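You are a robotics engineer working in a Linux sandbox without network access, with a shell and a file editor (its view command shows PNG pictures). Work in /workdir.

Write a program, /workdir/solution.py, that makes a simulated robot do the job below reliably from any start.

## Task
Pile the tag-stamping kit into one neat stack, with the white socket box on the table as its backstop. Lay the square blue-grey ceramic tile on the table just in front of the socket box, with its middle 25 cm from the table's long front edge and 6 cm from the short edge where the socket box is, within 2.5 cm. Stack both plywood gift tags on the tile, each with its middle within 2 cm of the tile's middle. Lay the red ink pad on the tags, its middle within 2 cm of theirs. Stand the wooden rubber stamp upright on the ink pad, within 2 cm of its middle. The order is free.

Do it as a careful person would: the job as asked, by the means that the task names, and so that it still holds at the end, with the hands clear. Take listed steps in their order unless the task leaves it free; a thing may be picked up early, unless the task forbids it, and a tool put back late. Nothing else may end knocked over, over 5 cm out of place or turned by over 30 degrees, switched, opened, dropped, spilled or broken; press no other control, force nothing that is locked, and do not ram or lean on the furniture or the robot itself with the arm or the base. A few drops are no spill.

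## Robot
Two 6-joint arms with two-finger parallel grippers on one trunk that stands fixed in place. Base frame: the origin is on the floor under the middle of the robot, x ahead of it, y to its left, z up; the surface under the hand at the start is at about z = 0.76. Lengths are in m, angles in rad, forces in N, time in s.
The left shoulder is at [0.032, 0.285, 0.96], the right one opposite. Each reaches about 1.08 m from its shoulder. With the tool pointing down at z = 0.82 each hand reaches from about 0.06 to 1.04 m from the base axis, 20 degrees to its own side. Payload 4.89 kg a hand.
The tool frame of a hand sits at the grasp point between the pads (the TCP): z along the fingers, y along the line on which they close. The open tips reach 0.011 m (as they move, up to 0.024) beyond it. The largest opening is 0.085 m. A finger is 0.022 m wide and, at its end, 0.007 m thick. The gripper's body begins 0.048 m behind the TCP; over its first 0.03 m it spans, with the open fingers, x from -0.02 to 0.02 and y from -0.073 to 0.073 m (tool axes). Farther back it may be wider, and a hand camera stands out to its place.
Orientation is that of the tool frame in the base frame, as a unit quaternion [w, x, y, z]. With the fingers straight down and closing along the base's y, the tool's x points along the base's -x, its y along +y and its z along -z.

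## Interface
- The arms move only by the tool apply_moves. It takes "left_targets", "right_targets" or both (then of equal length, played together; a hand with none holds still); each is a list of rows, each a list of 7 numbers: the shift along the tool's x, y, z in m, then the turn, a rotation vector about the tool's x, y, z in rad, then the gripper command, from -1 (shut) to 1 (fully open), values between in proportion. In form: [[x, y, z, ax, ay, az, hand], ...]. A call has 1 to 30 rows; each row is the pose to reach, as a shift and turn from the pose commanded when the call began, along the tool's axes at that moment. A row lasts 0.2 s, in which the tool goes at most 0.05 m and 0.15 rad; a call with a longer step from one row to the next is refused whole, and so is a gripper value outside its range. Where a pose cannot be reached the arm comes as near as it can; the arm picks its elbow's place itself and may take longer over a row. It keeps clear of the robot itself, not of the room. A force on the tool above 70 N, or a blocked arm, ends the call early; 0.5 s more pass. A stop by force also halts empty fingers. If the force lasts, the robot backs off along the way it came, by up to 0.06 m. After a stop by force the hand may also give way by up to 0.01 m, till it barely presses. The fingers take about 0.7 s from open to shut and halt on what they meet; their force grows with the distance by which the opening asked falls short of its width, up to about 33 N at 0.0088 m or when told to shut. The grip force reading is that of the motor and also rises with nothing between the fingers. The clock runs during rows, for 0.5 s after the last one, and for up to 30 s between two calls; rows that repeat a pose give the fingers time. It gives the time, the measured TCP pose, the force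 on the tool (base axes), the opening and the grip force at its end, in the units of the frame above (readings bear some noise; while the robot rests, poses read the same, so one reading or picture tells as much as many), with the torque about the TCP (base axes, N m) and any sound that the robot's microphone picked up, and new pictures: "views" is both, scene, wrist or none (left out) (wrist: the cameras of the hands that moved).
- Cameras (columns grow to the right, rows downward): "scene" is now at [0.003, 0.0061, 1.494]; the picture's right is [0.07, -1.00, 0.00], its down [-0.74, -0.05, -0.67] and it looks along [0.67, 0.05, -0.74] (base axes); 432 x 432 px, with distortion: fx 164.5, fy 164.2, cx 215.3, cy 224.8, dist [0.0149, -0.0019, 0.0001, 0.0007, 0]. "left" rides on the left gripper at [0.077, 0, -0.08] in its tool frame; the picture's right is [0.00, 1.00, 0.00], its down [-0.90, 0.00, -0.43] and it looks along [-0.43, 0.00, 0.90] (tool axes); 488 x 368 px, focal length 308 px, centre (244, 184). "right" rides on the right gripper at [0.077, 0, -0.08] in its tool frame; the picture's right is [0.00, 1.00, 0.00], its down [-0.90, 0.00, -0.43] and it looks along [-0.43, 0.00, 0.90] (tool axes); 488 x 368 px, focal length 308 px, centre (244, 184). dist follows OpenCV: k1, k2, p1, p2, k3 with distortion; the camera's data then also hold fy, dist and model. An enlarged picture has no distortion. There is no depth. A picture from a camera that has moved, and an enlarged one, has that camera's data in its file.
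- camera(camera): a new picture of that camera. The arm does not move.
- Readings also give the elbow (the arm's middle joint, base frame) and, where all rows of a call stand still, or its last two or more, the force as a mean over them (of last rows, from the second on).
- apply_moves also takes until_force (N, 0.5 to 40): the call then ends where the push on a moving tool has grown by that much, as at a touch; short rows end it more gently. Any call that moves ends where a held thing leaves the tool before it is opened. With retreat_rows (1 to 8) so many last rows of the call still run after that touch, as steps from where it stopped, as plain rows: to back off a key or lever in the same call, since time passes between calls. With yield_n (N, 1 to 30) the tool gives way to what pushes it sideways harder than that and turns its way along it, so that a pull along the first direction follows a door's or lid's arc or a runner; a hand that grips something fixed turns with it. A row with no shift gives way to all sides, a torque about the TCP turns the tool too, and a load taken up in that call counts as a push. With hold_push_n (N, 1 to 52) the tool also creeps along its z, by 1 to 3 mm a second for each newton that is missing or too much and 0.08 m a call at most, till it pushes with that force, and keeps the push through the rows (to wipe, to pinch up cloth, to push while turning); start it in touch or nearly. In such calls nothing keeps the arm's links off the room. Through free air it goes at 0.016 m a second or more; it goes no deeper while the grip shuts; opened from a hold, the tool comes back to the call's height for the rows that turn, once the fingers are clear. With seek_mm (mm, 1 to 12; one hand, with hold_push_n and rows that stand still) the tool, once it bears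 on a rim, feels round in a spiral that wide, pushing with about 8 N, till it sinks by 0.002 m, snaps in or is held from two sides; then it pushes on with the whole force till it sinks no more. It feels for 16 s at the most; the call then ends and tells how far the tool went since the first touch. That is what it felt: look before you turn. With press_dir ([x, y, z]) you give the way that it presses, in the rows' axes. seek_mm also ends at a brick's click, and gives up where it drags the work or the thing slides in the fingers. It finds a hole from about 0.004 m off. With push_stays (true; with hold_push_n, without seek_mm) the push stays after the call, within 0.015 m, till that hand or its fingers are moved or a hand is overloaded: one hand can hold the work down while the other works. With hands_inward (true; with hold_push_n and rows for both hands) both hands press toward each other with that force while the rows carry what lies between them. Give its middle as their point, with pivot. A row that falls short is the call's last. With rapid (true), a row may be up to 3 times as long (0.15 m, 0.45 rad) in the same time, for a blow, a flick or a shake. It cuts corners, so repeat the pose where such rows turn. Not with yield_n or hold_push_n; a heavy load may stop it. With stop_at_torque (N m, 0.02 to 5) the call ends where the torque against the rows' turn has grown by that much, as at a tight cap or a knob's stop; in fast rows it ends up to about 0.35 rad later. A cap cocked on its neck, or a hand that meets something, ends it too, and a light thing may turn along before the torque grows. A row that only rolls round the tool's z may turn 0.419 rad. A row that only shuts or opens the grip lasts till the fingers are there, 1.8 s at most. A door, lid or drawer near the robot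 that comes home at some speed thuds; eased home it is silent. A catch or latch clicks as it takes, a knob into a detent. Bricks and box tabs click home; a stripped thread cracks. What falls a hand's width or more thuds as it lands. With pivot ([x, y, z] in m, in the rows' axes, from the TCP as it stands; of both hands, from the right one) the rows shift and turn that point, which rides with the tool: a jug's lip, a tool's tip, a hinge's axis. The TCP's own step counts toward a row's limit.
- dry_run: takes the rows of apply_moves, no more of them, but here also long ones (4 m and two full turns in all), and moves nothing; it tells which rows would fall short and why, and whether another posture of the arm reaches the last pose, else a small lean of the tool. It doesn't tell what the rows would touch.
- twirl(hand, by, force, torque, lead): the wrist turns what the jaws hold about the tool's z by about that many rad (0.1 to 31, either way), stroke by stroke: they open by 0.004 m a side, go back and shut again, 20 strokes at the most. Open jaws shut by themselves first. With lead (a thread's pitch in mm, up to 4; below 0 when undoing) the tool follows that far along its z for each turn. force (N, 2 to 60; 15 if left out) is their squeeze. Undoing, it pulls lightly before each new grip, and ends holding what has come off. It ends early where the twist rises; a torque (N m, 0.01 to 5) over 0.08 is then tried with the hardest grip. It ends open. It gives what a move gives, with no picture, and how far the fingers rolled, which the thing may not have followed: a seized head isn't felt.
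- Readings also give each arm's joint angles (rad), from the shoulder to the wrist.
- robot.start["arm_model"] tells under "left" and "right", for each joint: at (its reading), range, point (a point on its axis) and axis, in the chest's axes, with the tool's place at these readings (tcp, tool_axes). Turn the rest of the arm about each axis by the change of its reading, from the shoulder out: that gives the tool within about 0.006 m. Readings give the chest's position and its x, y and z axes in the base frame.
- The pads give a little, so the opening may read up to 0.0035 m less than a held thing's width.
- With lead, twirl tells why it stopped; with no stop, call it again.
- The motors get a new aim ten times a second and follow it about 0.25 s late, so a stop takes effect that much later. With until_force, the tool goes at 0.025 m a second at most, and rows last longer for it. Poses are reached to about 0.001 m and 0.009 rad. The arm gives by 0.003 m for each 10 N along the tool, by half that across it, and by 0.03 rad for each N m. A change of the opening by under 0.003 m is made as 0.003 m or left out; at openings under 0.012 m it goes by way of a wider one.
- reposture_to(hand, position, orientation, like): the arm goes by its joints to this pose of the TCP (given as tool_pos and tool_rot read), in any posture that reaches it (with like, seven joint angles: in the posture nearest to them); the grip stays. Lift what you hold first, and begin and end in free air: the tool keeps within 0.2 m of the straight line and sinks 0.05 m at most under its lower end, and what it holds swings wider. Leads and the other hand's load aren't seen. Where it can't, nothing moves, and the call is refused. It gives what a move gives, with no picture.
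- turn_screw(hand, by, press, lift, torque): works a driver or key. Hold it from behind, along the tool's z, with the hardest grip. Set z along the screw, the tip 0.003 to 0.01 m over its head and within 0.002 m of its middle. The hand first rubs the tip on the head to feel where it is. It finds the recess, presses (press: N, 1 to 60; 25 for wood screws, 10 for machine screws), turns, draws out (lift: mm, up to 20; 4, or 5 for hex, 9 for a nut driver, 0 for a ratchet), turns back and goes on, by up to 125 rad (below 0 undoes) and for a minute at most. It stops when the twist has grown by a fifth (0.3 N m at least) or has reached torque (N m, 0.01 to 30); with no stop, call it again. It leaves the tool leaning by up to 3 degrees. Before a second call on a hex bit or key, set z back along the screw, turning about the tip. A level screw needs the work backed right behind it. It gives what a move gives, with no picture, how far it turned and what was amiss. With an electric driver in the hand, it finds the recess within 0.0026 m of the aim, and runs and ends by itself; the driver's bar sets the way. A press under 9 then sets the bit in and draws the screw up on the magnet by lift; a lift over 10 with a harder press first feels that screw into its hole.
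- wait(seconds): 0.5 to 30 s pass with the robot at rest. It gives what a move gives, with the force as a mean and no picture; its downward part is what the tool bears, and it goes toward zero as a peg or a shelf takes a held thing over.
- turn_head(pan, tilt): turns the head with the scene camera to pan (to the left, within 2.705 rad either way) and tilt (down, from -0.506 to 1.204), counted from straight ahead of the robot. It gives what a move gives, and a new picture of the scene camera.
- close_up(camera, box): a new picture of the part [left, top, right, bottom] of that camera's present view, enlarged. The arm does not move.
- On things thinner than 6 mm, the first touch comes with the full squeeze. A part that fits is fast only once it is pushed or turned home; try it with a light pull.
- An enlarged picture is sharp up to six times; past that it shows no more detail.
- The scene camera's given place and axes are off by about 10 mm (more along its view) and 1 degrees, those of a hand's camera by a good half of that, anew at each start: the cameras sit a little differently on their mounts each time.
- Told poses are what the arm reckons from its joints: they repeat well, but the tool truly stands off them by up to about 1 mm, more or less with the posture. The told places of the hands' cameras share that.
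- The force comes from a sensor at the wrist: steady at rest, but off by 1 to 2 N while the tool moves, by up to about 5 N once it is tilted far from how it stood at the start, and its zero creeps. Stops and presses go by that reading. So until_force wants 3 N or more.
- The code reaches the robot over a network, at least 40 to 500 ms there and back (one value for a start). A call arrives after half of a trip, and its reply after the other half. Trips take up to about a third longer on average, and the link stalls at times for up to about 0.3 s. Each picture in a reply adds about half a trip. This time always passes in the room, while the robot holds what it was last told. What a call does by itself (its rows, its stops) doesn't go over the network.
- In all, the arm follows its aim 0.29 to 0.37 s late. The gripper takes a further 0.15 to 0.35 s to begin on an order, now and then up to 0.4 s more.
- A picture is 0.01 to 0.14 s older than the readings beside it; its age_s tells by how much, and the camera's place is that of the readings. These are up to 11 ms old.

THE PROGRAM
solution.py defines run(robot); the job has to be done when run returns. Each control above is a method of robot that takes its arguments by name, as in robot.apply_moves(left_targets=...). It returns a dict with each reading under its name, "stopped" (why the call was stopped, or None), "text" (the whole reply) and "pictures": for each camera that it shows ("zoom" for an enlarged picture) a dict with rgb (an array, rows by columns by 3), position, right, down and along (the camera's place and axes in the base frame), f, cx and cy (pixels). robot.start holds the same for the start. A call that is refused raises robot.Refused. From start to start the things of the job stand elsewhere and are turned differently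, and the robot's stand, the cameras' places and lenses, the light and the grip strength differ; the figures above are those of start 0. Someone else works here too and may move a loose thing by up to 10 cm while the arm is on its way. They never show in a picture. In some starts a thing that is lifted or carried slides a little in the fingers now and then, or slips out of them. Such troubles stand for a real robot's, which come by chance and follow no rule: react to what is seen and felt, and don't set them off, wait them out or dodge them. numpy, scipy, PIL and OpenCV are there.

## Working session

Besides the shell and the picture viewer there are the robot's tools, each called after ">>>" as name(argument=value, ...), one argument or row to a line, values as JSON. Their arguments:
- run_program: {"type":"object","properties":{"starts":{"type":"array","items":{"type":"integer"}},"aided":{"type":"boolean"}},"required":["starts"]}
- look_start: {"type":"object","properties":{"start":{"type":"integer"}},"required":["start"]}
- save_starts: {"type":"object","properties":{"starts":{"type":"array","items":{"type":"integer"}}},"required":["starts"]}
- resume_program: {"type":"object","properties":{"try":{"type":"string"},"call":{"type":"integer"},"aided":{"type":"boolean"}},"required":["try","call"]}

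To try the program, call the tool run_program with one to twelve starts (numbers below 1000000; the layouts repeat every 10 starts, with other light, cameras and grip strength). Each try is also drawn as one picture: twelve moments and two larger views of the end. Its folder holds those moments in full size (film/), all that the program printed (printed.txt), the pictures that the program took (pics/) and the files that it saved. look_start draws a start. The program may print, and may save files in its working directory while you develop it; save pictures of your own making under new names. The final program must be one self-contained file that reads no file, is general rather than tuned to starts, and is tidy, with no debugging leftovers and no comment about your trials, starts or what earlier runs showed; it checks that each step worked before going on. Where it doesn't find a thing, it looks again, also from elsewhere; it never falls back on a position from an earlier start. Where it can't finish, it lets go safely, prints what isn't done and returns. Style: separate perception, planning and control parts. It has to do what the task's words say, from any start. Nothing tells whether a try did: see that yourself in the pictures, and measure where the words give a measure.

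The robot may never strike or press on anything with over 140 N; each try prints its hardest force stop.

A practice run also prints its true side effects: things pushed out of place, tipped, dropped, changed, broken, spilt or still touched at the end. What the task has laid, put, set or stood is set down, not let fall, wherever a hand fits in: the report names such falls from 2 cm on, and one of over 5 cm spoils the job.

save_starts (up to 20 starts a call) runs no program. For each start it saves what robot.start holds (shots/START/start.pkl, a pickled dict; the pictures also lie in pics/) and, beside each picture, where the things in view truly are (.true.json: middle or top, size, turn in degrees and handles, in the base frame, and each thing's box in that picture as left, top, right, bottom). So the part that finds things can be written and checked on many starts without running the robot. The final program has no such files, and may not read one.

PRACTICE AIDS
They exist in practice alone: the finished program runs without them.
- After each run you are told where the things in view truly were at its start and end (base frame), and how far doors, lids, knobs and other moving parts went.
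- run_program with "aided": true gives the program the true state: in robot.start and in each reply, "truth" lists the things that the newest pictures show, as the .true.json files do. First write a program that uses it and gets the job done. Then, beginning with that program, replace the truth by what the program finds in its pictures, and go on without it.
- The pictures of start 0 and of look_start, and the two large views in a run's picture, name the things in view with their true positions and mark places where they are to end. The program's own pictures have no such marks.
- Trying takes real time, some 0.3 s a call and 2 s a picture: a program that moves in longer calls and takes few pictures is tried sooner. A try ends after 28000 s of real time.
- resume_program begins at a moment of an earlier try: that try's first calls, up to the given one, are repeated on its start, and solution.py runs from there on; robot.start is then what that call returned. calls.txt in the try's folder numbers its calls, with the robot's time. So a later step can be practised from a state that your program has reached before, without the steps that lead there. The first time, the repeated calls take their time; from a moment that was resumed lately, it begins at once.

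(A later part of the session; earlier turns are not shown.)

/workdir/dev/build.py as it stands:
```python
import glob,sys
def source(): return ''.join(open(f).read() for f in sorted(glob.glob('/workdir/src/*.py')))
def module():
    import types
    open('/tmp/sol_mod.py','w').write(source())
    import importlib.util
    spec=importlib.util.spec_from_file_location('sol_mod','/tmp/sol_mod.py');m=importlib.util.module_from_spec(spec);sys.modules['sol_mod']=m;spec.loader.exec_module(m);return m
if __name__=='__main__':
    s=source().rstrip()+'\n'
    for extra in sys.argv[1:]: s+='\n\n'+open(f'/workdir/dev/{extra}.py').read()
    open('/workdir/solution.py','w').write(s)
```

```bash
cd /workdir && cat src/e_plan.py
```

```text
# ======================================================================
# Planning: the next move
# ======================================================================

SITE_LEEWAY = 0.015  # how far from its nominal place the stack may be built
STAMP_LEEWAY = 0.009  # how far from the pad's middle the stamp may be stood
LANE_LEEWAY = 0.016  # how far beside its spot a layer may go in
BOX_GAP = 0.006  # the least by which the stack keeps off its nominal place, and so off the box
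TIGHT, WIDE = 0.0025, 0.008  # side margins for going straight down, and for going across
LIFT = 0.012  # the least by which a carried thing is lifted
SKIM = 0.0025  # its height in the lane
ELBOW_ROOM = 0.12  # within which one thing may hinder the grasp of another


@dataclass
class Approach:
    """Where a hand meets a thing."""
    arm: Arm
    thing: Thing
    pose: np.ndarray
    opening: float

    @property
    def hover(self):
        rise = self.thing.top + 0.065 - self.pose[2]
        return self.arm.drawn_in(shifted(self.pose, rise * UP))

    @property
    def descent(self):
        waypoints = [shifted(self.hover, 0.05 * UP), self.hover, shifted(self.pose, 0.015 * UP)]
        return self.arm.drawn_in(densify(waypoints + [self.pose]))


@dataclass
class Grasp(Approach):
    width: float
    rise: float  # of the fingertips above the table; None where they don't go down to it
    plain: bool  # it can serve to put the thing on the stack, or to stand it up

    @property
    def grip(self):
        """The thing's pose in the tool frame."""
        return np.linalg.inv(tool_matrix(self.pose)) @ self.thing.pose

    @property
    def load(self):
        return transform(self.grip, body_points(self.thing.kind))

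    def holding(self, pose):
        return replace(self.thing, pose=tool_matrix(pose) @ self.grip)

    def setting(self, feet, headings, lean):
        """The tool poses that bring the thing's origin to these points."""
        poses = np.stack(np.broadcast_arrays(*np.transpose(feet), headings, lean), axis=-1)
        poses[..., :3] -= tool_axes(poses) @ self.grip[:3, 3]
        return self.arm.unwound(poses)


@dataclass
class Carry:
    approach: Grasp
    route: list
    lane: list  # the corners of the low, level way to the spot, as shifts from it
    spot: np.ndarray


@dataclass
class Slide:
    approach: Approach
    shift: np.ndarray


def fingertip_poses(points, headings, leans, opening):
    """The tool poses that bring the fingertips' lowest edge to these points."""
    poses = np.c_[points, headings, leans]
    poses[:, :3] -= tip_reach(opening) * tool_axes(poses)[..., 2]
    poses[:, 2] += FINGER_WIDTH / 2 * np.abs(np.sin(leans))
    return poses


def combinations(*choices):
    return np.array(list(itertools.product(*choices))).T


def either_way(step, limit):
    count = int(limit / step + 0.01)
    return step * np.arange(-count, count + 1)


def disc(radius):
    offsets = combinations(either_way(0.001, radius), either_way(0.001, radius)).T
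    return offsets[np.linalg.norm(offsets, axis=1) <= radius]


def least_entangled(voxels, levels, origin, offsets):
    """The place, among offsets from an origin, where clutter cuts least into these layers."""
    cells = (np.argwhere(voxels) + 0.5) * VOXEL
    cells = cells[np.linalg.norm(cells[:, :2] - origin, axis=1) < 0.08]
    costs = np.linalg.norm(offsets, axis=1)
    for level in levels:
        kind = LAYERS[level]
        top = sum(lower.size[2] for lower in LAYERS[:level]) + kind.solid[0][:, 2].max() + SKIM
        apart = np.abs(cells[cells[:, 2] < top, None, :2] - origin - offsets)
        depths = np.min(np.array([kind.size[1], kind.size[0]]) / 2 - apart, axis=-1)
        costs += np.maximum(depths, 0).sum(axis=0)
    return origin + offsets[np.argmin(costs)]


def bare_spot(scene, arm):
    """A tool pose just above a part of the table with nothing on it."""
    table = scene.table
    room = Room(table, scene.things, clutter_heights(scene.clutter))
    along, inward, turns = combinations(np.arange(0.08, 0.4, 0.02), np.arange(0.06, 0.26, 0.02),
                                        (0, np.pi / 2))
    points = table.corner + np.c_[along, inward, 0 * along] @ table.axes
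    poses = arm.unwound(fingertip_poses(points, bearing(table.inward) + turns, 0 * turns, MAX_OPENING))
    crowding = np.mean(~room.clears(sweep(poses, hand_points(MAX_OPENING)), 0.02, gap=0.01), axis=1)
    costs = 1000 * crowding + 1000 * ~arm.reaches(poses) + np.hypot(along - 0.15, inward - 0.15)
    return shifted(poses[np.argmin(costs)], 0.015 * UP)


class Planner:
    """Chooses moves that bring the scene nearer to the finished stack.

    A cord may hang over the site. Each layer therefore goes in low, along
    a lane from the table's front that passes where the cord is highest, and
    only then steps aside onto its spot.
    """

    def __init__(self, scene):
        self.scene = scene
        self.table = scene.table
        offsets = disc(SITE_LEEWAY)
        self.site = least_entangled(scene.clutter, range(len(LAYERS)), GOAL,
                                    offsets[offsets[:, 1] <= -BOX_GAP])
        self.clutter = clutter_heights(scene.clutter)
        self.firm_clutter = self.clutter.copy()
        self.firm_clutter[map_region((0, 0.1), (self.site[0] + 0.065, GOAL[1] + 0.045))] = 0
        self.attempts = []  # the thing's place and the tool's pose of each move begun
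        self.arm = ARMS[0]  # the one in use

    # ---- the stack

    def stack(self):
        """The things that lie as they should, from the bottom up."""
        layers = []
        for kind in LAYERS:
            fitting = [t for t in self.scene.things
                       if t.kind is kind and t not in layers and self._sits_well(t, layers)]
            if not fitting:
                break
            layers.append(fitting[0])
        return layers

    def _foot(self, layers):
        """Where the middle of the next layer's foot belongs."""
        if not layers:
            return self.table.point(*self.site)
        kind = TILE if LAYERS[len(layers)] is TAG else layers[-1].kind
        middle = np.mean([t.middle for t in layers if t.kind is kind], axis=0)
        return np.r_[middle[:2], layers[-1].top]

    def _sits_well(self, thing, layers):
        foot = self._foot(layers)
        covered = any(other.lies_on(thing) for other in self.scene.things)
        if thing.kind is TILE:
            aim, tolerance = self.table.point(*GOAL), 0.023 if covered else 0.02
        else:
            aim, tolerance = foot, 0.017 if covered else 0.015 if thing.kind is STAMP else 0.01
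        turn = wrap(thing.yaw - bearing(self.table.inward), thing.kind.period)
        return (not thing.lost and thing.upright and abs(thing.bottom - foot[2]) < 0.001
                and np.linalg.norm((thing.middle - aim)[:2]) < tolerance
                and (covered or thing.kind is STAMP or abs(turn) < np.radians(20)))

    # ---- what to do next

    def next_move(self):
        """The move toward the next layer, or None if no move helps."""
        return next(filter(None, self._moves()), None)

    def _moves(self):
        layers = self.stack()
        loose = [t for t in self.scene.things if t not in layers and not t.lost]
        loose.sort(key=lambda t: np.linalg.norm(t.middle - self.table.point(*self.site)))
        uncovered = [t for t in loose if not any(other.lies_on(t) for other in loose)]
        for wanted in (t for t in loose if t.kind is LAYERS[len(layers)]):
            subject = next((t for t in loose if t is not wanted and self._blocks_lane(t, layers)),
                           wanted)
            if subject in uncovered:
                ways = [self._to_stack] * (subject is wanted) + [self._relay, self._slide]
                for way in reversed(ways) if self._tries(subject) % 3 == 2 else ways:
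                    yield way(subject)
            for thing in sorted(uncovered, key=subject.distance):
                if thing is not subject and thing.distance(subject) < ELBOW_ROOM:
                    yield self._relay(thing, shunning=subject)

    def note_attempt(self, approach):
        self.attempts.append((approach.thing.middle, approach.pose))

    def _tries(self, thing):
        return sum(np.linalg.norm(place - thing.middle) < 0.008 for place, _ in self.attempts)

    def _rooms(self, thing):
        """The room around a thing: with all clutter, and without what hangs over the site."""
        others = [t for t in self.scene.things if t is not thing]
        return Room(self.table, others, self.clutter), Room(self.table, others, self.firm_clutter)

    def _setback(self, thing):
        """How far toward the front a thing must go to be clear of the site's far half."""
        along, inward, _ = self.table.coordinates(thing.vertices).T
        if along.min() > self.site[0] + 0.05:
            return 0.0
        return max(inward.max() - self.site[1] + 0.015, 0.0)

    def _aim(self, layers):
        """Where the next layer's foot is to be set."""
        foot = self.table.coordinates(self._foot(layers))
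        offsets = disc(STAMP_LEEWAY if LAYERS[len(layers)] is STAMP else 0)
        return self.table.point(*least_entangled(self.scene.clutter, [len(layers)], foot[:2], offsets),
                                foot[2])

    def _lane(self, layers):
        """The next layer's way in, as shifts from its spot: from above, then level."""
        kind, aim = LAYERS[len(layers)], self._aim(layers)
        spot = self.table.coordinates(aim)[:2]
        steps = either_way(0.001, LANE_LEEWAY)[:, None] * (1, 0)
        aside = least_entangled(self.scene.clutter, [len(layers)], spot, steps) - spot
        aside = aside[0] * self.table.along
        setback = self._setback(Thing(kind, rigid(aim, bearing(self.table.inward) * UP)))
        return [aside - setback * self.table.inward + LIFT * UP,
                aside - (setback - 0.02) * self.table.inward, aside, np.zeros(3)]

    def _blocks_lane(self, thing, layers):
        kind, aim, heading = LAYERS[len(layers)], self._aim(layers), bearing(self.table.inward)
        spot = fingertip_poses([aim], [heading], [0.0], kind.size[1])[0]
        grip = np.linalg.inv(tool_matrix(spot)) @ rigid(aim, heading * UP)
        points = np.vstack([hand_points(self._openings(kind.size[1])[0]),
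                            transform(grip, body_points(kind))])
        swept = sweep(densify([shifted(spot, shift) for shift in self._lane(layers)]), points)
        room = Room(self.table, [thing], np.zeros_like(self.clutter))
        return not room.clears(swept, 0.004, gap=0.002).all()

    # ---- grasps

    @staticmethod
    def _openings(width):
        return [min(width + play, MAX_OPENING) for play in (0.018, 0.009)]

    def _grasp_choices(self, thing):
        """Grip points, headings, leans, costs and plainness of the conceivable grasps."""
        kind = thing.kind
        if not thing.upright:
            turns, leans = np.radians([[0, 180, 0, 180, 0, 180], [-55, 35, -50, 40, 0, 0]])
            points = np.tile(transform(thing.pose, 0.0115 * UP), (len(turns), 1))
            return points, bearing(thing.pose[:, 2]) + turns, leans, 3.0 * (leans == 0), leans != 0
        turns, leans, offsets, skews = combinations(
            np.arange(0, 6.28, kind.period), either_way(np.radians(5), kind.max_lean),
            either_way(0.01, kind.max_offset), either_way(np.radians(10), kind.max_skew))
        axes = thing.yaw + turns
        points = thing.middle + offsets[:, None] * np.c_[np.cos(axes), np.sin(axes), 0 * axes]
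        costs = 4 * np.abs(leans) / kind.max_lean + 120 * np.abs(offsets) + 10 * np.abs(skews)
        plain = (skews == 0) & (np.abs(leans) <= kind.max_lean / 2 + 0.01) & (np.abs(offsets) < 0.015)
        return points, axes + skews, leans, costs, plain

    def _grasps(self, thing, room, plain_only=False):
        """The grasps that are within reach and have room, best first."""
        points, headings, leans, costs, plain = self._grasp_choices(thing)
        width, rise = (thing.kind.size[1], thing.kind.tip_rise) if thing.upright else (
            thing.kind.size[0], 0.004)
        raised = [thing.bottom] if thing.bottom > self.table.height + 0.001 else []
        options = []
        for arm, floor in itertools.product(ARMS, [self.table.height] + raised):
            points[:, 2] = floor + rise
            poses = arm.unwound(fingertip_poses(points, headings, leans, width))
            total = costs + 0.1 * np.abs(arm.posture(poses)[2]) + 0.3 * (arm is not self.arm)
            for _, tried in self.attempts:
                total += 3 * (np.abs(poses - tried) < [0.006] * 3 + [0.06] * 2).all(axis=1)
            for index in np.flatnonzero(arm.reaches(poses) & (plain | (not plain_only))):
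                openings = self._openings(width) if plain[index] else self._openings(width + 0.007)
                options += [(total[index] + extra + (floor in raised),
                             Grasp(arm, thing, poses[index], opening, width,
                                   None if floor in raised else rise, plain[index]))
                            for extra, opening in enumerate(openings)]
        options.sort(key=lambda option: option[0])
        return (grasp for _, grasp in options if self._has_room(grasp, room))

    @staticmethod
    def _has_room(grasp, room):
        return (room.admits(grasp.arm, grasp.pose[None], hand_points(grasp.width), TIGHT)
                and room.admits(grasp.arm, grasp.descent, hand_points(grasp.opening), TIGHT))

    def _handy(self, thing, room):
        """Whether a plain grasp could take the thing on from where it is."""
        grasps = itertools.islice(self._grasps(thing, room, plain_only=True), 6)
        site = self.table.point(*self.site)
        return any(not thing.upright or grasp.arm.reaches(self._stack_pose(grasp, site))
                   for grasp in grasps)

    # ---- carrying

    def _stack_pose(self, grasp, aim):
        lean = grasp.pose[4]
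        return grasp.setting(aim, bearing(self.table.inward) + np.pi * (lean < -0.01), lean)

    def _to_stack(self, thing):
        if not thing.upright:
            return None
        layers = self.stack()
        aim, lane = self._aim(layers), self._lane(layers)
        room, firm_room = self._rooms(thing)
        grasps = ((grasp, self._stack_pose(grasp, aim))
                  for grasp in self._grasps(thing, firm_room, plain_only=True))
        for grasp, spot in itertools.islice(((g, s) for g, s in grasps if g.arm.reaches(s)), 8):
            poses = [shifted(spot, shift) for shift in lane]
            if firm_room.admits(grasp.arm, densify(poses), hand_points(grasp.opening), TIGHT):
                route = self._route(grasp, poses[0], room)
                if route:
                    return Carry(grasp, route, lane[1:], spot)
        return None

    def _relay(self, thing, shunning=None):
        """A move that sets the thing down, upright if it can, where it is out of the way."""
        room, firm_room = self._rooms(thing)
        for grasp in itertools.islice(self._grasps(thing, firm_room), 6):
            for spot in itertools.islice(self._free_spots(grasp, room, shunning), 6):
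                route = self._route(grasp, shifted(spot, LIFT * UP), room)
                if route:
                    return Carry(grasp, route, [], spot)
        return None

    def _free_spots(self, grasp, room, shunning):
        """Tool poses that set a grasped thing on a free and handy spot, best first."""
        thing, lean = grasp.thing, grasp.pose[4]
        height = thing.pose[2, 3] - thing.bottom
        if grasp.plain and not thing.upright:
            lean, height = lean - np.sign(lean) * np.pi / 2, 0.0
        along, inward, turns = combinations(np.arange(0.06, 0.5, 0.02), np.arange(0.05, 0.3, 0.02),
                                            either_way(np.pi / 4, np.pi))
        feet = self.table.corner + np.c_[along, inward, 0 * along + height] @ self.table.axes
        poses = grasp.setting(feet, grasp.pose[3] + turns, lean)
        loads = sweep(poses, grasp.load)
        margin = 0.03 if thing.kind is STAMP else 0.017
        local = self.table.coordinates(loads)[..., :2] - self.site
        in_lane = (local[..., 0] < 0.04 + 2 * margin) & (local[..., 1] > -0.075 - 2 * margin)
        good = self.table.holds(loads, 0.02) & ~in_lane & (room.under(loads, margin) == 0)
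        way = np.linalg.norm(feet - thing.middle, axis=1)
        good = good.all(axis=1) & (way > 0.03) & grasp.arm.reaches(poses)
        if shunning:
            good &= np.linalg.norm(feet - shunning.middle, axis=1) > ELBOW_ROOM + 0.01
        upright = np.c_[feet + 0.02 * UP, 0 * feet[:, :2]]
        stretch = np.min([arm.overreach(upright) for arm in self._stackers()], axis=0)
        costs = (way + 0.5 * np.linalg.norm(feet - self.table.point(*self.site), axis=1)
                 + 0.04 * np.abs(poses[:, 3] - grasp.pose[3]) + 10 * np.maximum(stretch + 0.02, 0)
                 + 0.5 * np.mean(room.under(loads, 2 * margin) > 0, axis=1))
        for pose in poses[good][np.argsort(costs[good])][:300]:
            setting = replace(grasp, thing=grasp.holding(pose), pose=pose)
            if self._has_room(setting, room) and self._handy(setting.thing, room):
                yield pose

    def _stackers(self):
        """The arms that can work at the site with the fingers straight down."""
        pose = np.r_[self.table.point(*self.site, 0.06), 0, 0]
        return [arm for arm in ARMS if arm.reaches(pose)] or ARMS

    def _route(self, grasp, end, room):
        """Low waypoints from a grasp to a pose, around things rather than over them."""
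        thing, arm = grasp.thing, grasp.arm
        opening, setback = [grasp.pose], self._setback(thing)
        if setback > 0.02:
            opening += [shifted(grasp.pose, SKIM * UP - share * setback * self.table.inward)
                        for share in (0, 1)]
        start = shifted(opening[-1], LIFT * UP)
        points = np.vstack([hand_points(grasp.width), grasp.load])
        grid = combinations(np.arange(0.05, 0.6, 0.05), np.arange(0.05, 0.35, 0.04), [0]).T
        vias = np.vstack([(start + end)[:3] / 2, start[:3], end[:3],
                          self.table.corner + grid @ self.table.axes])[:, :2]
        ways = np.linalg.norm(vias - start[:2], axis=1) + np.linalg.norm(vias - end[:2], axis=1)
        options = sorted((way + 4 * height + 2 * (height > 0.045) + 0.01 * (share != 0.5),
                          index, height, share)
                         for index, way in enumerate(ways) for share in (0.5, 0, 1)
                         for height in (0.016, 0.028, 0.042, 0.09))
        best = (np.inf, None)
        for cost, index, height, share in options:
            if cost >= best[0]:
                break
            via = np.r_[vias[index], (start + share * (end - start))[2:]]
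            route = [self._at_least(grasp, pose, height) for pose in (start, via, end)]
            poses = arm.drawn_in(densify([start, *route, end], 0.012, 0.12))
            loads = sweep(poses, grasp.load)
            far = np.minimum(*[np.linalg.norm(poses[:, :2] - pose[:2], axis=1)
                               for pose in (start, end)]) > 0.02
            high = poses[:, 2] > min(route[0][2], route[2][2]) - 0.001
            if not (room.clears(loads[far], WIDE, gap=0.006).all()
                    and self.table.holds(loads.mean(axis=1), 0.025).all()):
                continue
            cost += 0.1 * np.sum(np.mean(room.under(loads) > 0, axis=1))
            if (cost < best[0] and room.admits(arm, poses[far], points, WIDE, gap=0.006)
                    and room.admits(arm, poses[high], points, TIGHT, gap=0.004)):
                best = (cost, opening[1:] + route)
        return best[1]

    def _at_least(self, grasp, pose, height):
        """The pose raised, if need be, to hold the thing this high above the table."""
        return shifted(pose, max(self.table.height + height - grasp.holding(pose).bottom, 0) * UP)

    # ---- sliding

    def _slide(self, thing):
        """A move that draws a flat thing, under the fingertips, to where it can be gripped."""
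        if thing.kind is STAMP:
            return None
        room, firm_room = self._rooms(thing)
        body = transform(thing.pose, body_points(thing.kind))
        options = []
        for length, angle in combinations((0.025, 0.04, 0.06, 0.09), np.arange(16) * np.pi / 8).T:
            shift = length * direction(thing.yaw + angle)
            trail = body + np.linspace(0.1, 1, 10)[:, None, None] * shift
            arrived = replace(thing, pose=moved(thing.pose, shift))
            if (self.table.holds(trail[-1], 0.015).all() and firm_room.clears(trail, 0.001).all()
                    and room.clears(trail[-1], WIDE).all()
                    and any(self._grasps(arrived, room))):
                crowding = np.mean(~room.clears(trail, 0.02))
                options.append((length + 0.3 * crowding, shift))
        for _, shift in sorted(options, key=lambda option: option[0])[:8]:
            for press in self._presses(thing):
                drag = densify([press.pose, shifted(press.pose, shift)])
                if press.arm.reaches(drag).all() and firm_room.admits(
                        press.arm, np.vstack([press.descent, drag]), hand_points(press.opening), TIGHT):
                    return Slide(press, shift)
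        return None

    def _presses(self, thing):
        """The ways in which both fingertips can be set on top of a thing, best first."""
        length, width, height = thing.kind.size
        x, y, turns, leans = combinations(
            either_way(0.01, length / 2), either_way(0.01, width / 2),
            np.arange(12) * np.pi / 6, np.radians([0, 20, -20, 35, -35, -50]))
        points = transform(thing.pose, np.c_[x, y, 0 * x + height])
        options = []
        for arm, opening in itertools.product(ARMS, (0.04, 0.014)):
            poses = arm.unwound(fingertip_poses(points, thing.yaw + turns, leans, opening))
            spread = (opening / 2 + 0.004) * np.abs([np.sin(turns), np.cos(turns)])
            fits = (np.abs(x) + spread[0] < length / 2 - 0.008) & (
                np.abs(y) + spread[1] < width / 2 - 0.008)
            costs = (100 * np.hypot(x, y) + 3 * np.abs(leans) - 50 * opening
                     + 0.1 * np.abs(arm.posture(poses)[2]) + 0.3 * (arm is not self.arm))
            options += [(costs[index], Approach(arm, thing, poses[index], opening))
                        for index in np.flatnonzero(fits & arm.reaches(poses))]
        return [press for _, press in sorted(options, key=lambda option: option[0])[:60]]
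```

```bash
cd /workdir && cat src/f_control.py src/g_job.py dev/debug.py dev/t_plan.py dev/sc.py dev/lg.py dev/pp.py
```

```text
# ======================================================================
# Control: moving a hand, by position and by touch
# ======================================================================

ROWS_PER_CALL = 24
SQUEEZE = 0.012  # by how much less than a thing's width the jaws are asked to open
TOUCH_FORCE = 3.5
DRAG_FORCE = 8.0


class Setback(Exception):
    """A step did not go as planned; the job looks again and plans anew."""


class Hand:
    def __init__(self, robot, arm):
        self.robot = robot
        self.arm = arm
        self.opening = MAX_OPENING  # as asked
        self.loaded = False
        self._read(robot.start)

    def _read(self, reply):
        w, x, y, z = reply[f"{self.arm.side}_tool_rot"]
        self.tool = rigid(reply[f"{self.arm.side}_tool_pos"],
                          Rotation.from_quat([x, y, z, w]).as_rotvec())
        heading = bearing(self.tool[:, 1]) - np.pi / 2
        lean = np.arctan2(-self.tool[2, 0], -self.tool[2, 2])
        self.pose = self.arm.unwound(np.r_[self.tool[:3, 3], heading, lean])
        self.width = reply[f"{self.arm.side}_width"]

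    @property
    def holds(self):
        return self.width > self.opening + SQUEEZE / 2

    def _row(self, pose):
        change = np.linalg.inv(self.tool) @ tool_matrix(pose)
        turn = Rotation.from_matrix(change[:3, :3]).as_rotvec()
        return np.r_[change[:3, 3], turn, 2 * self.opening / MAX_OPENING - 1].tolist()

    def _play(self, rows, **options):
        """Make one call; return why it stopped early, if it did."""
        reply = self.robot.apply_moves(**{f"{self.arm.side}_targets": rows}, **options)
        self._read(reply)
        if self.loaded and not self.holds:
            raise Setback("the load slipped out of the fingers")
        return reply["stopped"]

    def _follow(self, waypoints, step, **options):
        path = self.arm.drawn_in(densify([self.pose, *waypoints], step, turn=0.1))
        for first in range(0, len(path), ROWS_PER_CALL):
            stop = self._play([self._row(p) for p in path[first:first + ROWS_PER_CALL]], **options)
            if stop:
                return stop
        return None

    def move(self, *waypoints, step=0.02):
        """Go through free air."""
        stop = self._follow(waypoints, step)
        if stop or np.linalg.norm((self.pose - self.arm.drawn_in(waypoints[-1]))[:3]) > 0.01:
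            raise Setback(stop or "the arm fell short of its pose")

    def travel(self, pose, height, opening):
        """Rise to at least this height, cross over and come down to the pose."""
        change, self.opening = np.abs(pose - self.pose), opening
        if np.any(change > [0.025] * 3 + [0.3] * 2):
            level = max(height, self.pose[2], pose[2])
            self.move(*[shifted(p, (level - p[2]) * UP) for p in (self.pose, pose)], pose, step=0.04)
        elif change.max() > 0.02 or abs(self.width - opening) > 0.002:
            self.move(pose)

    def feel(self, *waypoints, step=0.001, force=TOUCH_FORCE):
        """Go on until something is touched; return whether it was."""
        stop = self._follow(waypoints, step, until_force=force)
        if stop and "as was asked" not in stop:
            raise Setback(stop)
        return bool(stop)

    def touch_down(self, depth):
        if not self.feel(shifted(self.pose, -depth * UP)):
            raise Setback("nothing was felt under the hand")

    def set_opening(self, opening):
        self.opening = min(opening, MAX_OPENING)
        self._play([[0.0] * 6 + self._row(self.pose)[6:]] * 4)

    def grip(self, width):
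        self.set_opening(width - SQUEEZE)
        if not -0.004 < self.width - width < 0.012:
            raise Setback(f"the jaws stopped at {self.width:.3f} m instead of {width:.3f} m")
        self.loaded = True

    def release(self, opening):
        self.loaded = False
        self.set_opening(opening)

    def drag(self, shift):
        """Press down on what is under the fingertips and draw it along."""
        pressing = {"hold_push_n": DRAG_FORCE, "press_dir": (-self.tool[2, :3]).tolist()}
        stop = self._follow([self.pose] * 3 + [shifted(self.pose, shift)], 0.005, **pressing)
        if stop:
            raise Setback(stop)


def meet(hand, approach, floor_gap):
    """Come down on an approach until the tips touch, floor_gap under its pose.

    With no floor_gap the hand stops at the pose. Returns how much higher
    than planned the floor was.
    """
    pose, thing = approach.pose, approach.thing
    above = max(thing.top - pose[2] + tip_reach(approach.opening), 0) + 0.008
    hand.move(shifted(pose, max(above, 0.015) * UP))
    near = shifted(pose, (0.0 if floor_gap is None else 0.005 - floor_gap) * UP)
    if hand.feel(near, step=0.004, force=6):
        raise Setback(f"a finger met something beside the {thing.kind.name}")
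    if floor_gap is None:
        return 0.0
    hand.touch_down(0.012)
    excess = hand.pose[2] - pose[2] + floor_gap
    if excess > 0.002:
        raise Setback(f"a finger came down on something beside the {thing.kind.name}")
    return excess


def pick_up(hand, grasp):
    growth = (tip_reach(grasp.width) - tip_reach(grasp.opening)) * np.cos(grasp.pose[4])
    excess = meet(hand, grasp, None if grasp.rise is None else grasp.rise + growth)
    hand.move(shifted(grasp.pose, excess * UP))
    hand.grip(grasp.width)


def set_down(hand, spot, lane, sag):
    """Lower the load, which may hang by sag lower than planned, onto a spot."""
    entry = shifted(spot, lane[0]) if lane else spot
    hand.move(shifted(entry, (0.007 + sag) * UP), step=0.01)
    hand.touch_down(0.05)
    if lane:
        skimming = np.r_[spot[:2], hand.pose[2] + SKIM, spot[3:]]
        hand.move(shifted(skimming, lane[0]))
        hand.feel(*[shifted(skimming, shift) for shift in lane[1:]], step=0.004, force=5)
        hand.touch_down(0.02)


# ======================================================================
# The job: look, plan and act in turn
# ======================================================================

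MAX_STEPS = 70
HEAD_AIMS = ((0.0, 0.72), (0.3, 0.72), (-0.3, 0.72), (0.0, 0.95), (0.0, 0.55))
HEAD_BOX = [140, 140, 290, 290]
# arm, aim (along, inward), heading (degrees from along toward inward), lean, distance
VIEWPOINTS = ((ARMS[1], (0.33, 0.28), 100, 45, 0.45),
              (ARMS[1], (0.44, 0.17), 90, 10, 0.46),
              (ARMS[1], (0.40, 0.18), 20, 15, 0.45),
              (ARMS[1], (0.36, 0.14), 175, -25, 0.36),
              (ARMS[0], (0.15, 0.15), 45, 20, 0.55),
              (ARMS[0], (0.15, 0.20), 0, 10, 0.42),
              (ARMS[0], (0.12, 0.18), 90, 15, 0.42),
              (ARMS[0], (0.12, 0.17), 165, -10, 0.33),
              (ARMS[0], (0.28, 0.27), 180, -15, 0.30))


class Impasse(Exception):
    """The job cannot go on."""


class Job:
    def __init__(self, robot):
        self.robot = robot
        self.hands = {arm: Hand(robot, arm) for arm in ARMS}
        self.cameras = {name: Camera(np.eye(4)) for name in ("scene", "left", "right")}
        self.scene = self.planner = None
        self.travel_height = NOMINAL_TABLE_HEIGHT + TRAVEL_HEIGHT
        self.sighted = None  # the approach whose thing has just been seen from close by
        self.engaged = None  # the approach that a hand has begun and not yet left
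        self.grip = None  # the held thing's pose in the tool frame
        self.finished = False

    def perform(self):
        for _ in range(MAX_STEPS):
            try:
                self.let_go()
                if self.planner is None:
                    self.survey()
                self.step()
            except (Setback, self.robot.Refused) as setback:
                print(f"Setback: {setback}")
            if self.finished:
                return
        raise Impasse("too many steps came to nothing")

    def step(self):
        """Look at the thing that is to be moved next or, having seen it, move it."""
        if self.scene.missing():
            self.search()
        if len(self.planner.stack()) == len(LAYERS):
            self.inspect()
            return
        move = self.planner.next_move() or self.rethink()
        approach, sighted, self.sighted = move.approach, self.sighted, None
        hand = self.send(approach.arm, approach.hover, approach.opening)
        if sighted and sighted.thing is approach.thing and sighted.arm is approach.arm:
            self.engaged = approach
            self.planner.note_attempt(approach)
            (self.carry if isinstance(move, Carry) else self.slide)(hand, move)
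            self.disengage(hand)
            self.confirm(hand, approach.thing)
        else:
            self.scene.update(self.head_view())
            self.confirm(hand, approach.thing)
            self.sighted = None if approach.thing.lost else approach

    # ---- looking

    def head_view(self):
        picture = self.robot.close_up(camera="scene", box=HEAD_BOX)["pictures"]["zoom"]
        return View(picture, self.cameras["scene"], self.scene and self.scene.table)

    def hand_view(self, hand):
        side = hand.arm.side
        picture = self.robot.camera(camera=side)["pictures"][side]
        return View(picture, self.cameras[side], self.scene.table, (hand.tool, hand.width))

    def views_around(self):
        """Views of the work area from each of the viewpoints in turn."""
        table = self.scene.table
        for arm, aim, turn, lean, distance in VIEWPOINTS:
            heading = bearing(direction(np.radians(turn)) @ table.axes)
            pose = arm.viewpoint(table.point(*aim), heading, np.radians(lean), distance)
            yield self.hand_view(self.send(arm, pose, MAX_OPENING))

    def survey(self):
        """Find the table, the kit and the clutter."""
        self.park()
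        for pan, tilt in HEAD_AIMS:
            self.robot.turn_head(pan=pan, tilt=tilt)
            table = find_table(self.head_view(), NOMINAL_TABLE_HEIGHT)
            if table:
                break
        else:
            raise Impasse("the table's corner was not found")
        self.scene = Scene(table)
        views = [self.head_view(), *self.views_around()]
        self.scene.survey(views, overview=views[0])
        self.scene.refine(views, self.feel_table())
        self.travel_height = self.scene.table.height + TRAVEL_HEIGHT
        self.planner = Planner(self.scene)

    def feel_table(self):
        """The table's height, from a touch at a bare spot."""
        hand = self.send(ARMS[0], bare_spot(self.scene, ARMS[0]), MAX_OPENING)
        hand.touch_down(0.05)
        return hand.pose[2] - tip_reach(hand.width)

    def confirm(self, hand, thing):
        """Look through the hand's camera; a thing that doesn't show counts as lost."""
        thing.lost = thing not in self.scene.update(self.hand_view(hand))

    def search(self):
        """Look for what is missing: near its last place, then from all around."""
        for view in itertools.chain(self.views_of_lost(), self.views_around()):
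            self.scene.update(view)
            if not self.scene.missing():
                return

    def views_of_lost(self):
        for thing in [t for t in self.scene.things if t.lost]:
            for turn in (0, np.pi / 2):
                heading = bearing(direction(turn) @ self.scene.table.axes)
                poses = {arm: arm.viewpoint(thing.middle, heading, 0.15, 0.3) for arm in ARMS}
                arm = min(ARMS, key=lambda a: a.overreach(poses[a]) + 0.1 * (a is not self.planner.arm))
                if thing.lost:
                    yield self.hand_view(self.send(arm, poses[arm], MAX_OPENING))
        self.park()
        yield self.head_view()

    def rethink(self):
        """With no move left, look at everything again and plan once more."""
        for view in self.views_around():
            self.scene.update(view)
        move = self.planner.next_move()
        if move is None:
            raise Impasse("the next layer cannot be found or reached")
        return move

    def inspect(self):
        """With the hands clear, see that the stack still stands."""
        self.park()
        self.scene.update(self.head_view())
        self.finished = len(self.planner.stack()) == len(LAYERS)

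    # ---- acting

    def send(self, arm, pose, opening):
        """Bring one hand to a pose, with the other out of its way."""
        self.park(keeping=arm)
        hand = self.hands[arm]
        hand.travel(pose, self.travel_height, opening)
        if self.planner:
            self.planner.arm = arm
        return hand

    def park(self, keeping=None):
        for arm, hand in self.hands.items():
            if arm is not keeping and np.linalg.norm(hand.pose - arm.parking) > 0.05:
                hand.travel(arm.parking, self.travel_height, MAX_OPENING)

    def carry(self, hand, move):
        grasp = move.approach
        pick_up(hand, grasp)
        self.grip = grasp.grip
        hand.move(*move.route)
        planned = replace(grasp.thing, pose=hand.tool @ self.grip)
        held = find_in_hand(self.hand_view(hand), planned, hand.tool) or planned
        self.grip = np.linalg.inv(hand.tool) @ held.pose
        error = held.pose[:2, 3] - planned.pose[:2, 3]
        spot = move.spot - np.r_[error, 0, wrap(held.yaw - planned.yaw), 0]
        set_down(hand, spot, move.lane, sag=max(planned.bottom - held.bottom, 0))

    def slide(self, hand, move):
        thing = move.approach.thing
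        meet(hand, move.approach, floor_gap=0.0)
        hand.drag(move.shift)
        thing.pose = moved(thing.pose, move.shift)

    def disengage(self, hand):
        """Open the fingers, note where that leaves their load, and lift them clear."""
        if self.grip is not None:
            self.scene.put(self.engaged.thing, hand.tool @ self.grip)
            self.grip = None
        hand.release(self.engaged.opening)
        hand.move(shifted(hand.pose, max(self.travel_height - hand.pose[2], 0) * UP))
        self.engaged = None

    def let_go(self):
        """Leave a move that was broken off: set down any load right where it is."""
        if self.engaged is None:
            return
        hand, thing = self.hands[self.engaged.arm], self.engaged.thing
        if hand.loaded and hand.holds:
            hand.feel(shifted(hand.pose, (self.scene.table.height - hand.pose[2]) * UP), step=0.002)
        self.disengage(hand)
        self.confirm(hand, thing)

    def withdraw(self):
        """Let go safely and take both hands away."""
        for action in (self.let_go, self.let_go, self.park):
            try:
                action()
            except (Setback, self.robot.Refused) as setback:
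                print(f"Setback: {setback}")

    def left_to_do(self):
        done = len(self.planner.stack()) if self.planner else 0
        return [kind.name for kind in LAYERS[done:]]


def run(robot):
    job = Job(robot)
    try:
        job.perform()
        print("The kit is stacked.")
    except Impasse as impasse:
        job.withdraw()
        print(f"Stopped because {impasse}. Not on the stack: {', '.join(job.left_to_do())}.")
# ---- development recorder
import pickle, time
_run = run
_NAMES = {'tile': 'drip tile', 'gift tag': 'plywood gift tag', 'ink pad': 'ink pad', 'stamp': 'rubber stamp'}
class _Proxy:
    def __init__(s, robot):
        s._r = robot; s.Refused = robot.Refused; s.start = robot.start
        s.log = [dict(name='start', kw={}, r={k: v for k, v in robot.start.items()})]
        s.truth = []
    def __getattr__(s, name):
        f = getattr(s._r, name)
        def call(**kw):
            r = f(**kw)
            s.log.append(dict(name=name, kw=kw, r=dict(r)))
            if r.get('pictures'): s.truth = r.get('truth') or []
            st = r.get('stopped')
            if st and 'as was asked' not in st: print('  #%d STOP' % (len(s.log) - 1), st[:200])
            return r
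        return call
def _loc(scene, p): return '(%.3f %.3f %.3f)' % tuple(scene.table.coordinates(np.array(p)))
def _err(t):
    c = [x for x in _P.truth if x['name'] == _NAMES[t.kind.name]]
    if not c: return ''
    x = min(c, key=lambda x: np.linalg.norm(x['centre'] - t.middle))
    return 'e%s,%.0f t%s' % (((t.middle - x['centre']) * 1000).round().astype(int), np.degrees(wrap(t.yaw - np.radians(x['yaw']), t.kind.period)), x.get('tilt'))
_update = Scene.update
def _upd(self, view):
    before = {id(t): t.middle for t in self.things}
    seen = _update(self, view)
    out = []
    for t in self.things:
        d = np.linalg.norm(t.middle - before.get(id(t), 0 * UP))
        if d > 0.004 or (t in seen and view.scale(t.middle) > CLOSE_VIEW and _P.truth):
            out.append('%s%s %s' % (t.kind.name[-4:], (' MOVED %.0f to %s' % (d * 1000, _loc(self, t.middle))) if d > .004 else '', _err(t)))
    if out: print('  #%d' % (len(_P.log) - 1), ' | '.join(out))
    return seen
Scene.update = _upd
_fih = find_in_hand
def find_in_hand(view, thing, tool):
    f = _fih(view, thing, tool)
    if f is None: print('  #%d in hand: not found' % (len(_P.log) - 1), _err(thing))
    else: print('  #%d in hand' % (len(_P.log) - 1), (tool[:3, :3].T @ (f.middle - thing.middle) * 1000).round(1), np.degrees(wrap(f.yaw - thing.yaw)).round(), _err(f))
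    return f
def _wrap_move(name):
    f = getattr(Job, name)
    def g(self, hand, move):
        a = move.approach
        d = '%s %s %s %s h%.0f l%.0f o%.0f' % (name, a.arm.side, a.thing.kind.name, _loc(self.scene, a.thing.middle), np.degrees(a.pose[3]), np.degrees(a.pose[4]), a.opening * 1000)
        if name == 'carry': d += ' off%.0f -> %s%s h%.0f z%.3f' % (a.grip[0, 3] * 1000, 'STACK%+.0f' % (move.lane[1] @ self.scene.table.along * 1000) if move.lane else '', _loc(self.scene, a.holding(move.spot).middle), np.degrees(move.spot[3]), max(a.holding(p).bottom for p in move.route) - self.scene.table.height)
        else: d += ' by %s' % (move.shift @ self.scene.table.axes.T).round(3)
        print('#%d' % len(_P.log), d)
        f(self, hand, move)
        if name == 'carry': print('  down dz %.1f' % ((hand.pose[2] - move.spot[2]) * 1000))
    setattr(Job, name, g)
_wrap_move('carry'); _wrap_move('slide')
_survey = Job.survey
def _sv(self):
    _survey(self)
    _P.truth = [t for e in _P.log for t in e['r'].get('truth') or []]
    print('survey z %.4f site %s corner %s' % (self.scene.table.height, self.planner.site.round(3), self.scene.table.corner[:2].round(4)), ' | '.join('%s%s %s' % (t.kind.name[-4:], _loc(self.scene, t.middle), _err(t)) for t in self.scene.things))
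    pickle.dump((self.scene.table.__dict__, self.scene.clutter, [(t.kind.name, t.pose) for t in self.scene.things], {k: c.__dict__ for k, c in self.cameras.items()}), open('scene.pkl', 'wb'))
Job.survey = _sv
def run(robot):
    global _P
    _P = _Proxy(robot)
    try: _run(_P)
    finally:
        print('calls', len(_P.log), 'cpu %.0f' % time.process_time())
        if type(robot).__name__ != 'Replay': pickle.dump(_P.log, open('log.pkl', 'wb'))
"""Plan whole jobs offline on true layouts, with the clutter of a logged survey."""
import sys,pickle,time,os,numpy as np
from build import module
from layouts import layout,A,B
S=module()
K={'drip tile':S.TILE,'plywood gift tag':S.TAG,'ink pad':S.PAD,'rubber stamp':S.STAMP}
def clutter():
    if not os.path.exists('/tmp/clut.pkl'):
        import t_survey
        L,cams,sc,views=t_survey.survey('004_start0');pickle.dump(sc.clutter,open('/tmp/clut.pkl','wb'))
    return pickle.load(open('/tmp/clut.pkl','rb'))
def scene(s):
    C,T,_=layout(s);C[2]=.76
    sc=S.Scene(S.Table(C,A,B));sc.clutter=clutter()
    sc.things=[S.Thing(K[t['name']],S.rigid((*t['centre'][:2],.76),(0,0,np.radians(t['yaw'])))) for t in T]
    return sc
def play(sc,verbose=True):
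    P=S.Planner(sc);loc=lambda p:'(%.3f %.3f)'%tuple(sc.table.coordinates(p)[:2]);n=0
    while len(P.stack())<5 and n<14:
        t0=time.time();m=P.next_move();n+=1
        if m is None: return None
        a=m.approach;P.arm=a.arm
        d='  %4.1fs %s %s %s h%.0f l%.0f o%.0f'%(time.time()-t0,a.arm.side,a.thing.kind.name,loc(a.thing.middle),np.degrees(a.pose[3]),np.degrees(a.pose[4]),a.opening*1000)
        if isinstance(m,S.Carry):
            d+=' off%.0f -> %s%s h%.0f z%.3f via %s'%(a.grip[0,3]*1000,'STACK%+.0f'%(m.lane[1]@A*1000) if m.lane else '',loc(a.holding(m.spot).middle),np.degrees(m.spot[3]),max(a.holding(p).bottom for p in m.route)-.76,loc(m.route[-2][:3]))
            sc.put(a.thing,a.holding(m.spot).pose)
        else:
            d+=' slide %s'%(m.shift@sc.table.axes.T).round(3);a.thing.pose=S.moved(a.thing.pose,m.shift)
        if verbose: print(d)
    return n if len(P.stack())==5 else None
if __name__=='__main__':
    for s in map(int,sys.argv[1:]):
        sc=scene(s);print(s,'site',S.Planner(sc).site.round(3));print(' moves',play(sc))
import sys,pickle,numpy as np,cv2
from build import module
from mont import montage
S=module()
def load(run):
    tb,cl,th,cams=pickle.load(open(f'runs/{run}/scene.pkl','rb'))
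    sc=S.Scene(S.Table(**tb));sc.clutter=cl
    K={k.name:k for k in S.LAYERS};sc.things=[S.Thing(K[n],p) for n,p in th]
    return sc
def draw(sc):
    h=S.Room(sc.table,sc.things,S.clutter_heights(sc.clutter))._maps[0][60:760,80:560]
    return np.ascontiguousarray(cv2.applyColorMap(np.clip(h/0.075*255,0,255).astype('u1'),cv2.COLORMAP_TURBO).transpose(1,0,2)[::-1,::-1])
if __name__=='__main__':
    montage([draw(load(r)) for r in sys.argv[1:]],'viz/a.png',2)
import pickle,sys,cv2,numpy as np
sys.path.insert(0,'dev')
from mont import montage
def load(run): return pickle.load(open(f'runs/{run}/log.pkl','rb'))
if __name__=='__main__':
    L=load(sys.argv[1]); ims=[]
    if len(sys.argv)<4:
        print([(i,list(e['r']['pictures'])[0]) for i,e in enumerate(L) if e['r'].get('pictures')]);sys.exit()
    for i in map(int,sys.argv[3].split(',')):
        for c,p in L[i]['r']['pictures'].items():
            im=np.ascontiguousarray(p['rgb'][:,:,::-1]); cv2.putText(im,f"{i}",(5,15),0,.5,(0,255,0)); ims.append(im)
    montage(ims,'viz/a.png',int(sys.argv[2]))
import sys,glob,cv2
from mont import montage
ims=[]
for n in sys.argv[3].split(','):
    for f in glob.glob(f'runs/{sys.argv[1]}/pics/{int(n):03d}_*.png'):
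        im=cv2.imread(f);cv2.putText(im,n,(5,15),0,.5,(0,255,0));ims.append(im)
montage(ims,'viz/a.png',int(sys.argv[2]))
```

```bash
cd /workdir && python3 dev/build.py debug && python3 -c "import ast;ast.parse(open('solution.py').read())" && ls runs
```

```text
002_start1
003_start0
004_start0
004_start3
004_start5
004_start7
005_start9
006_start5
007_start5
```

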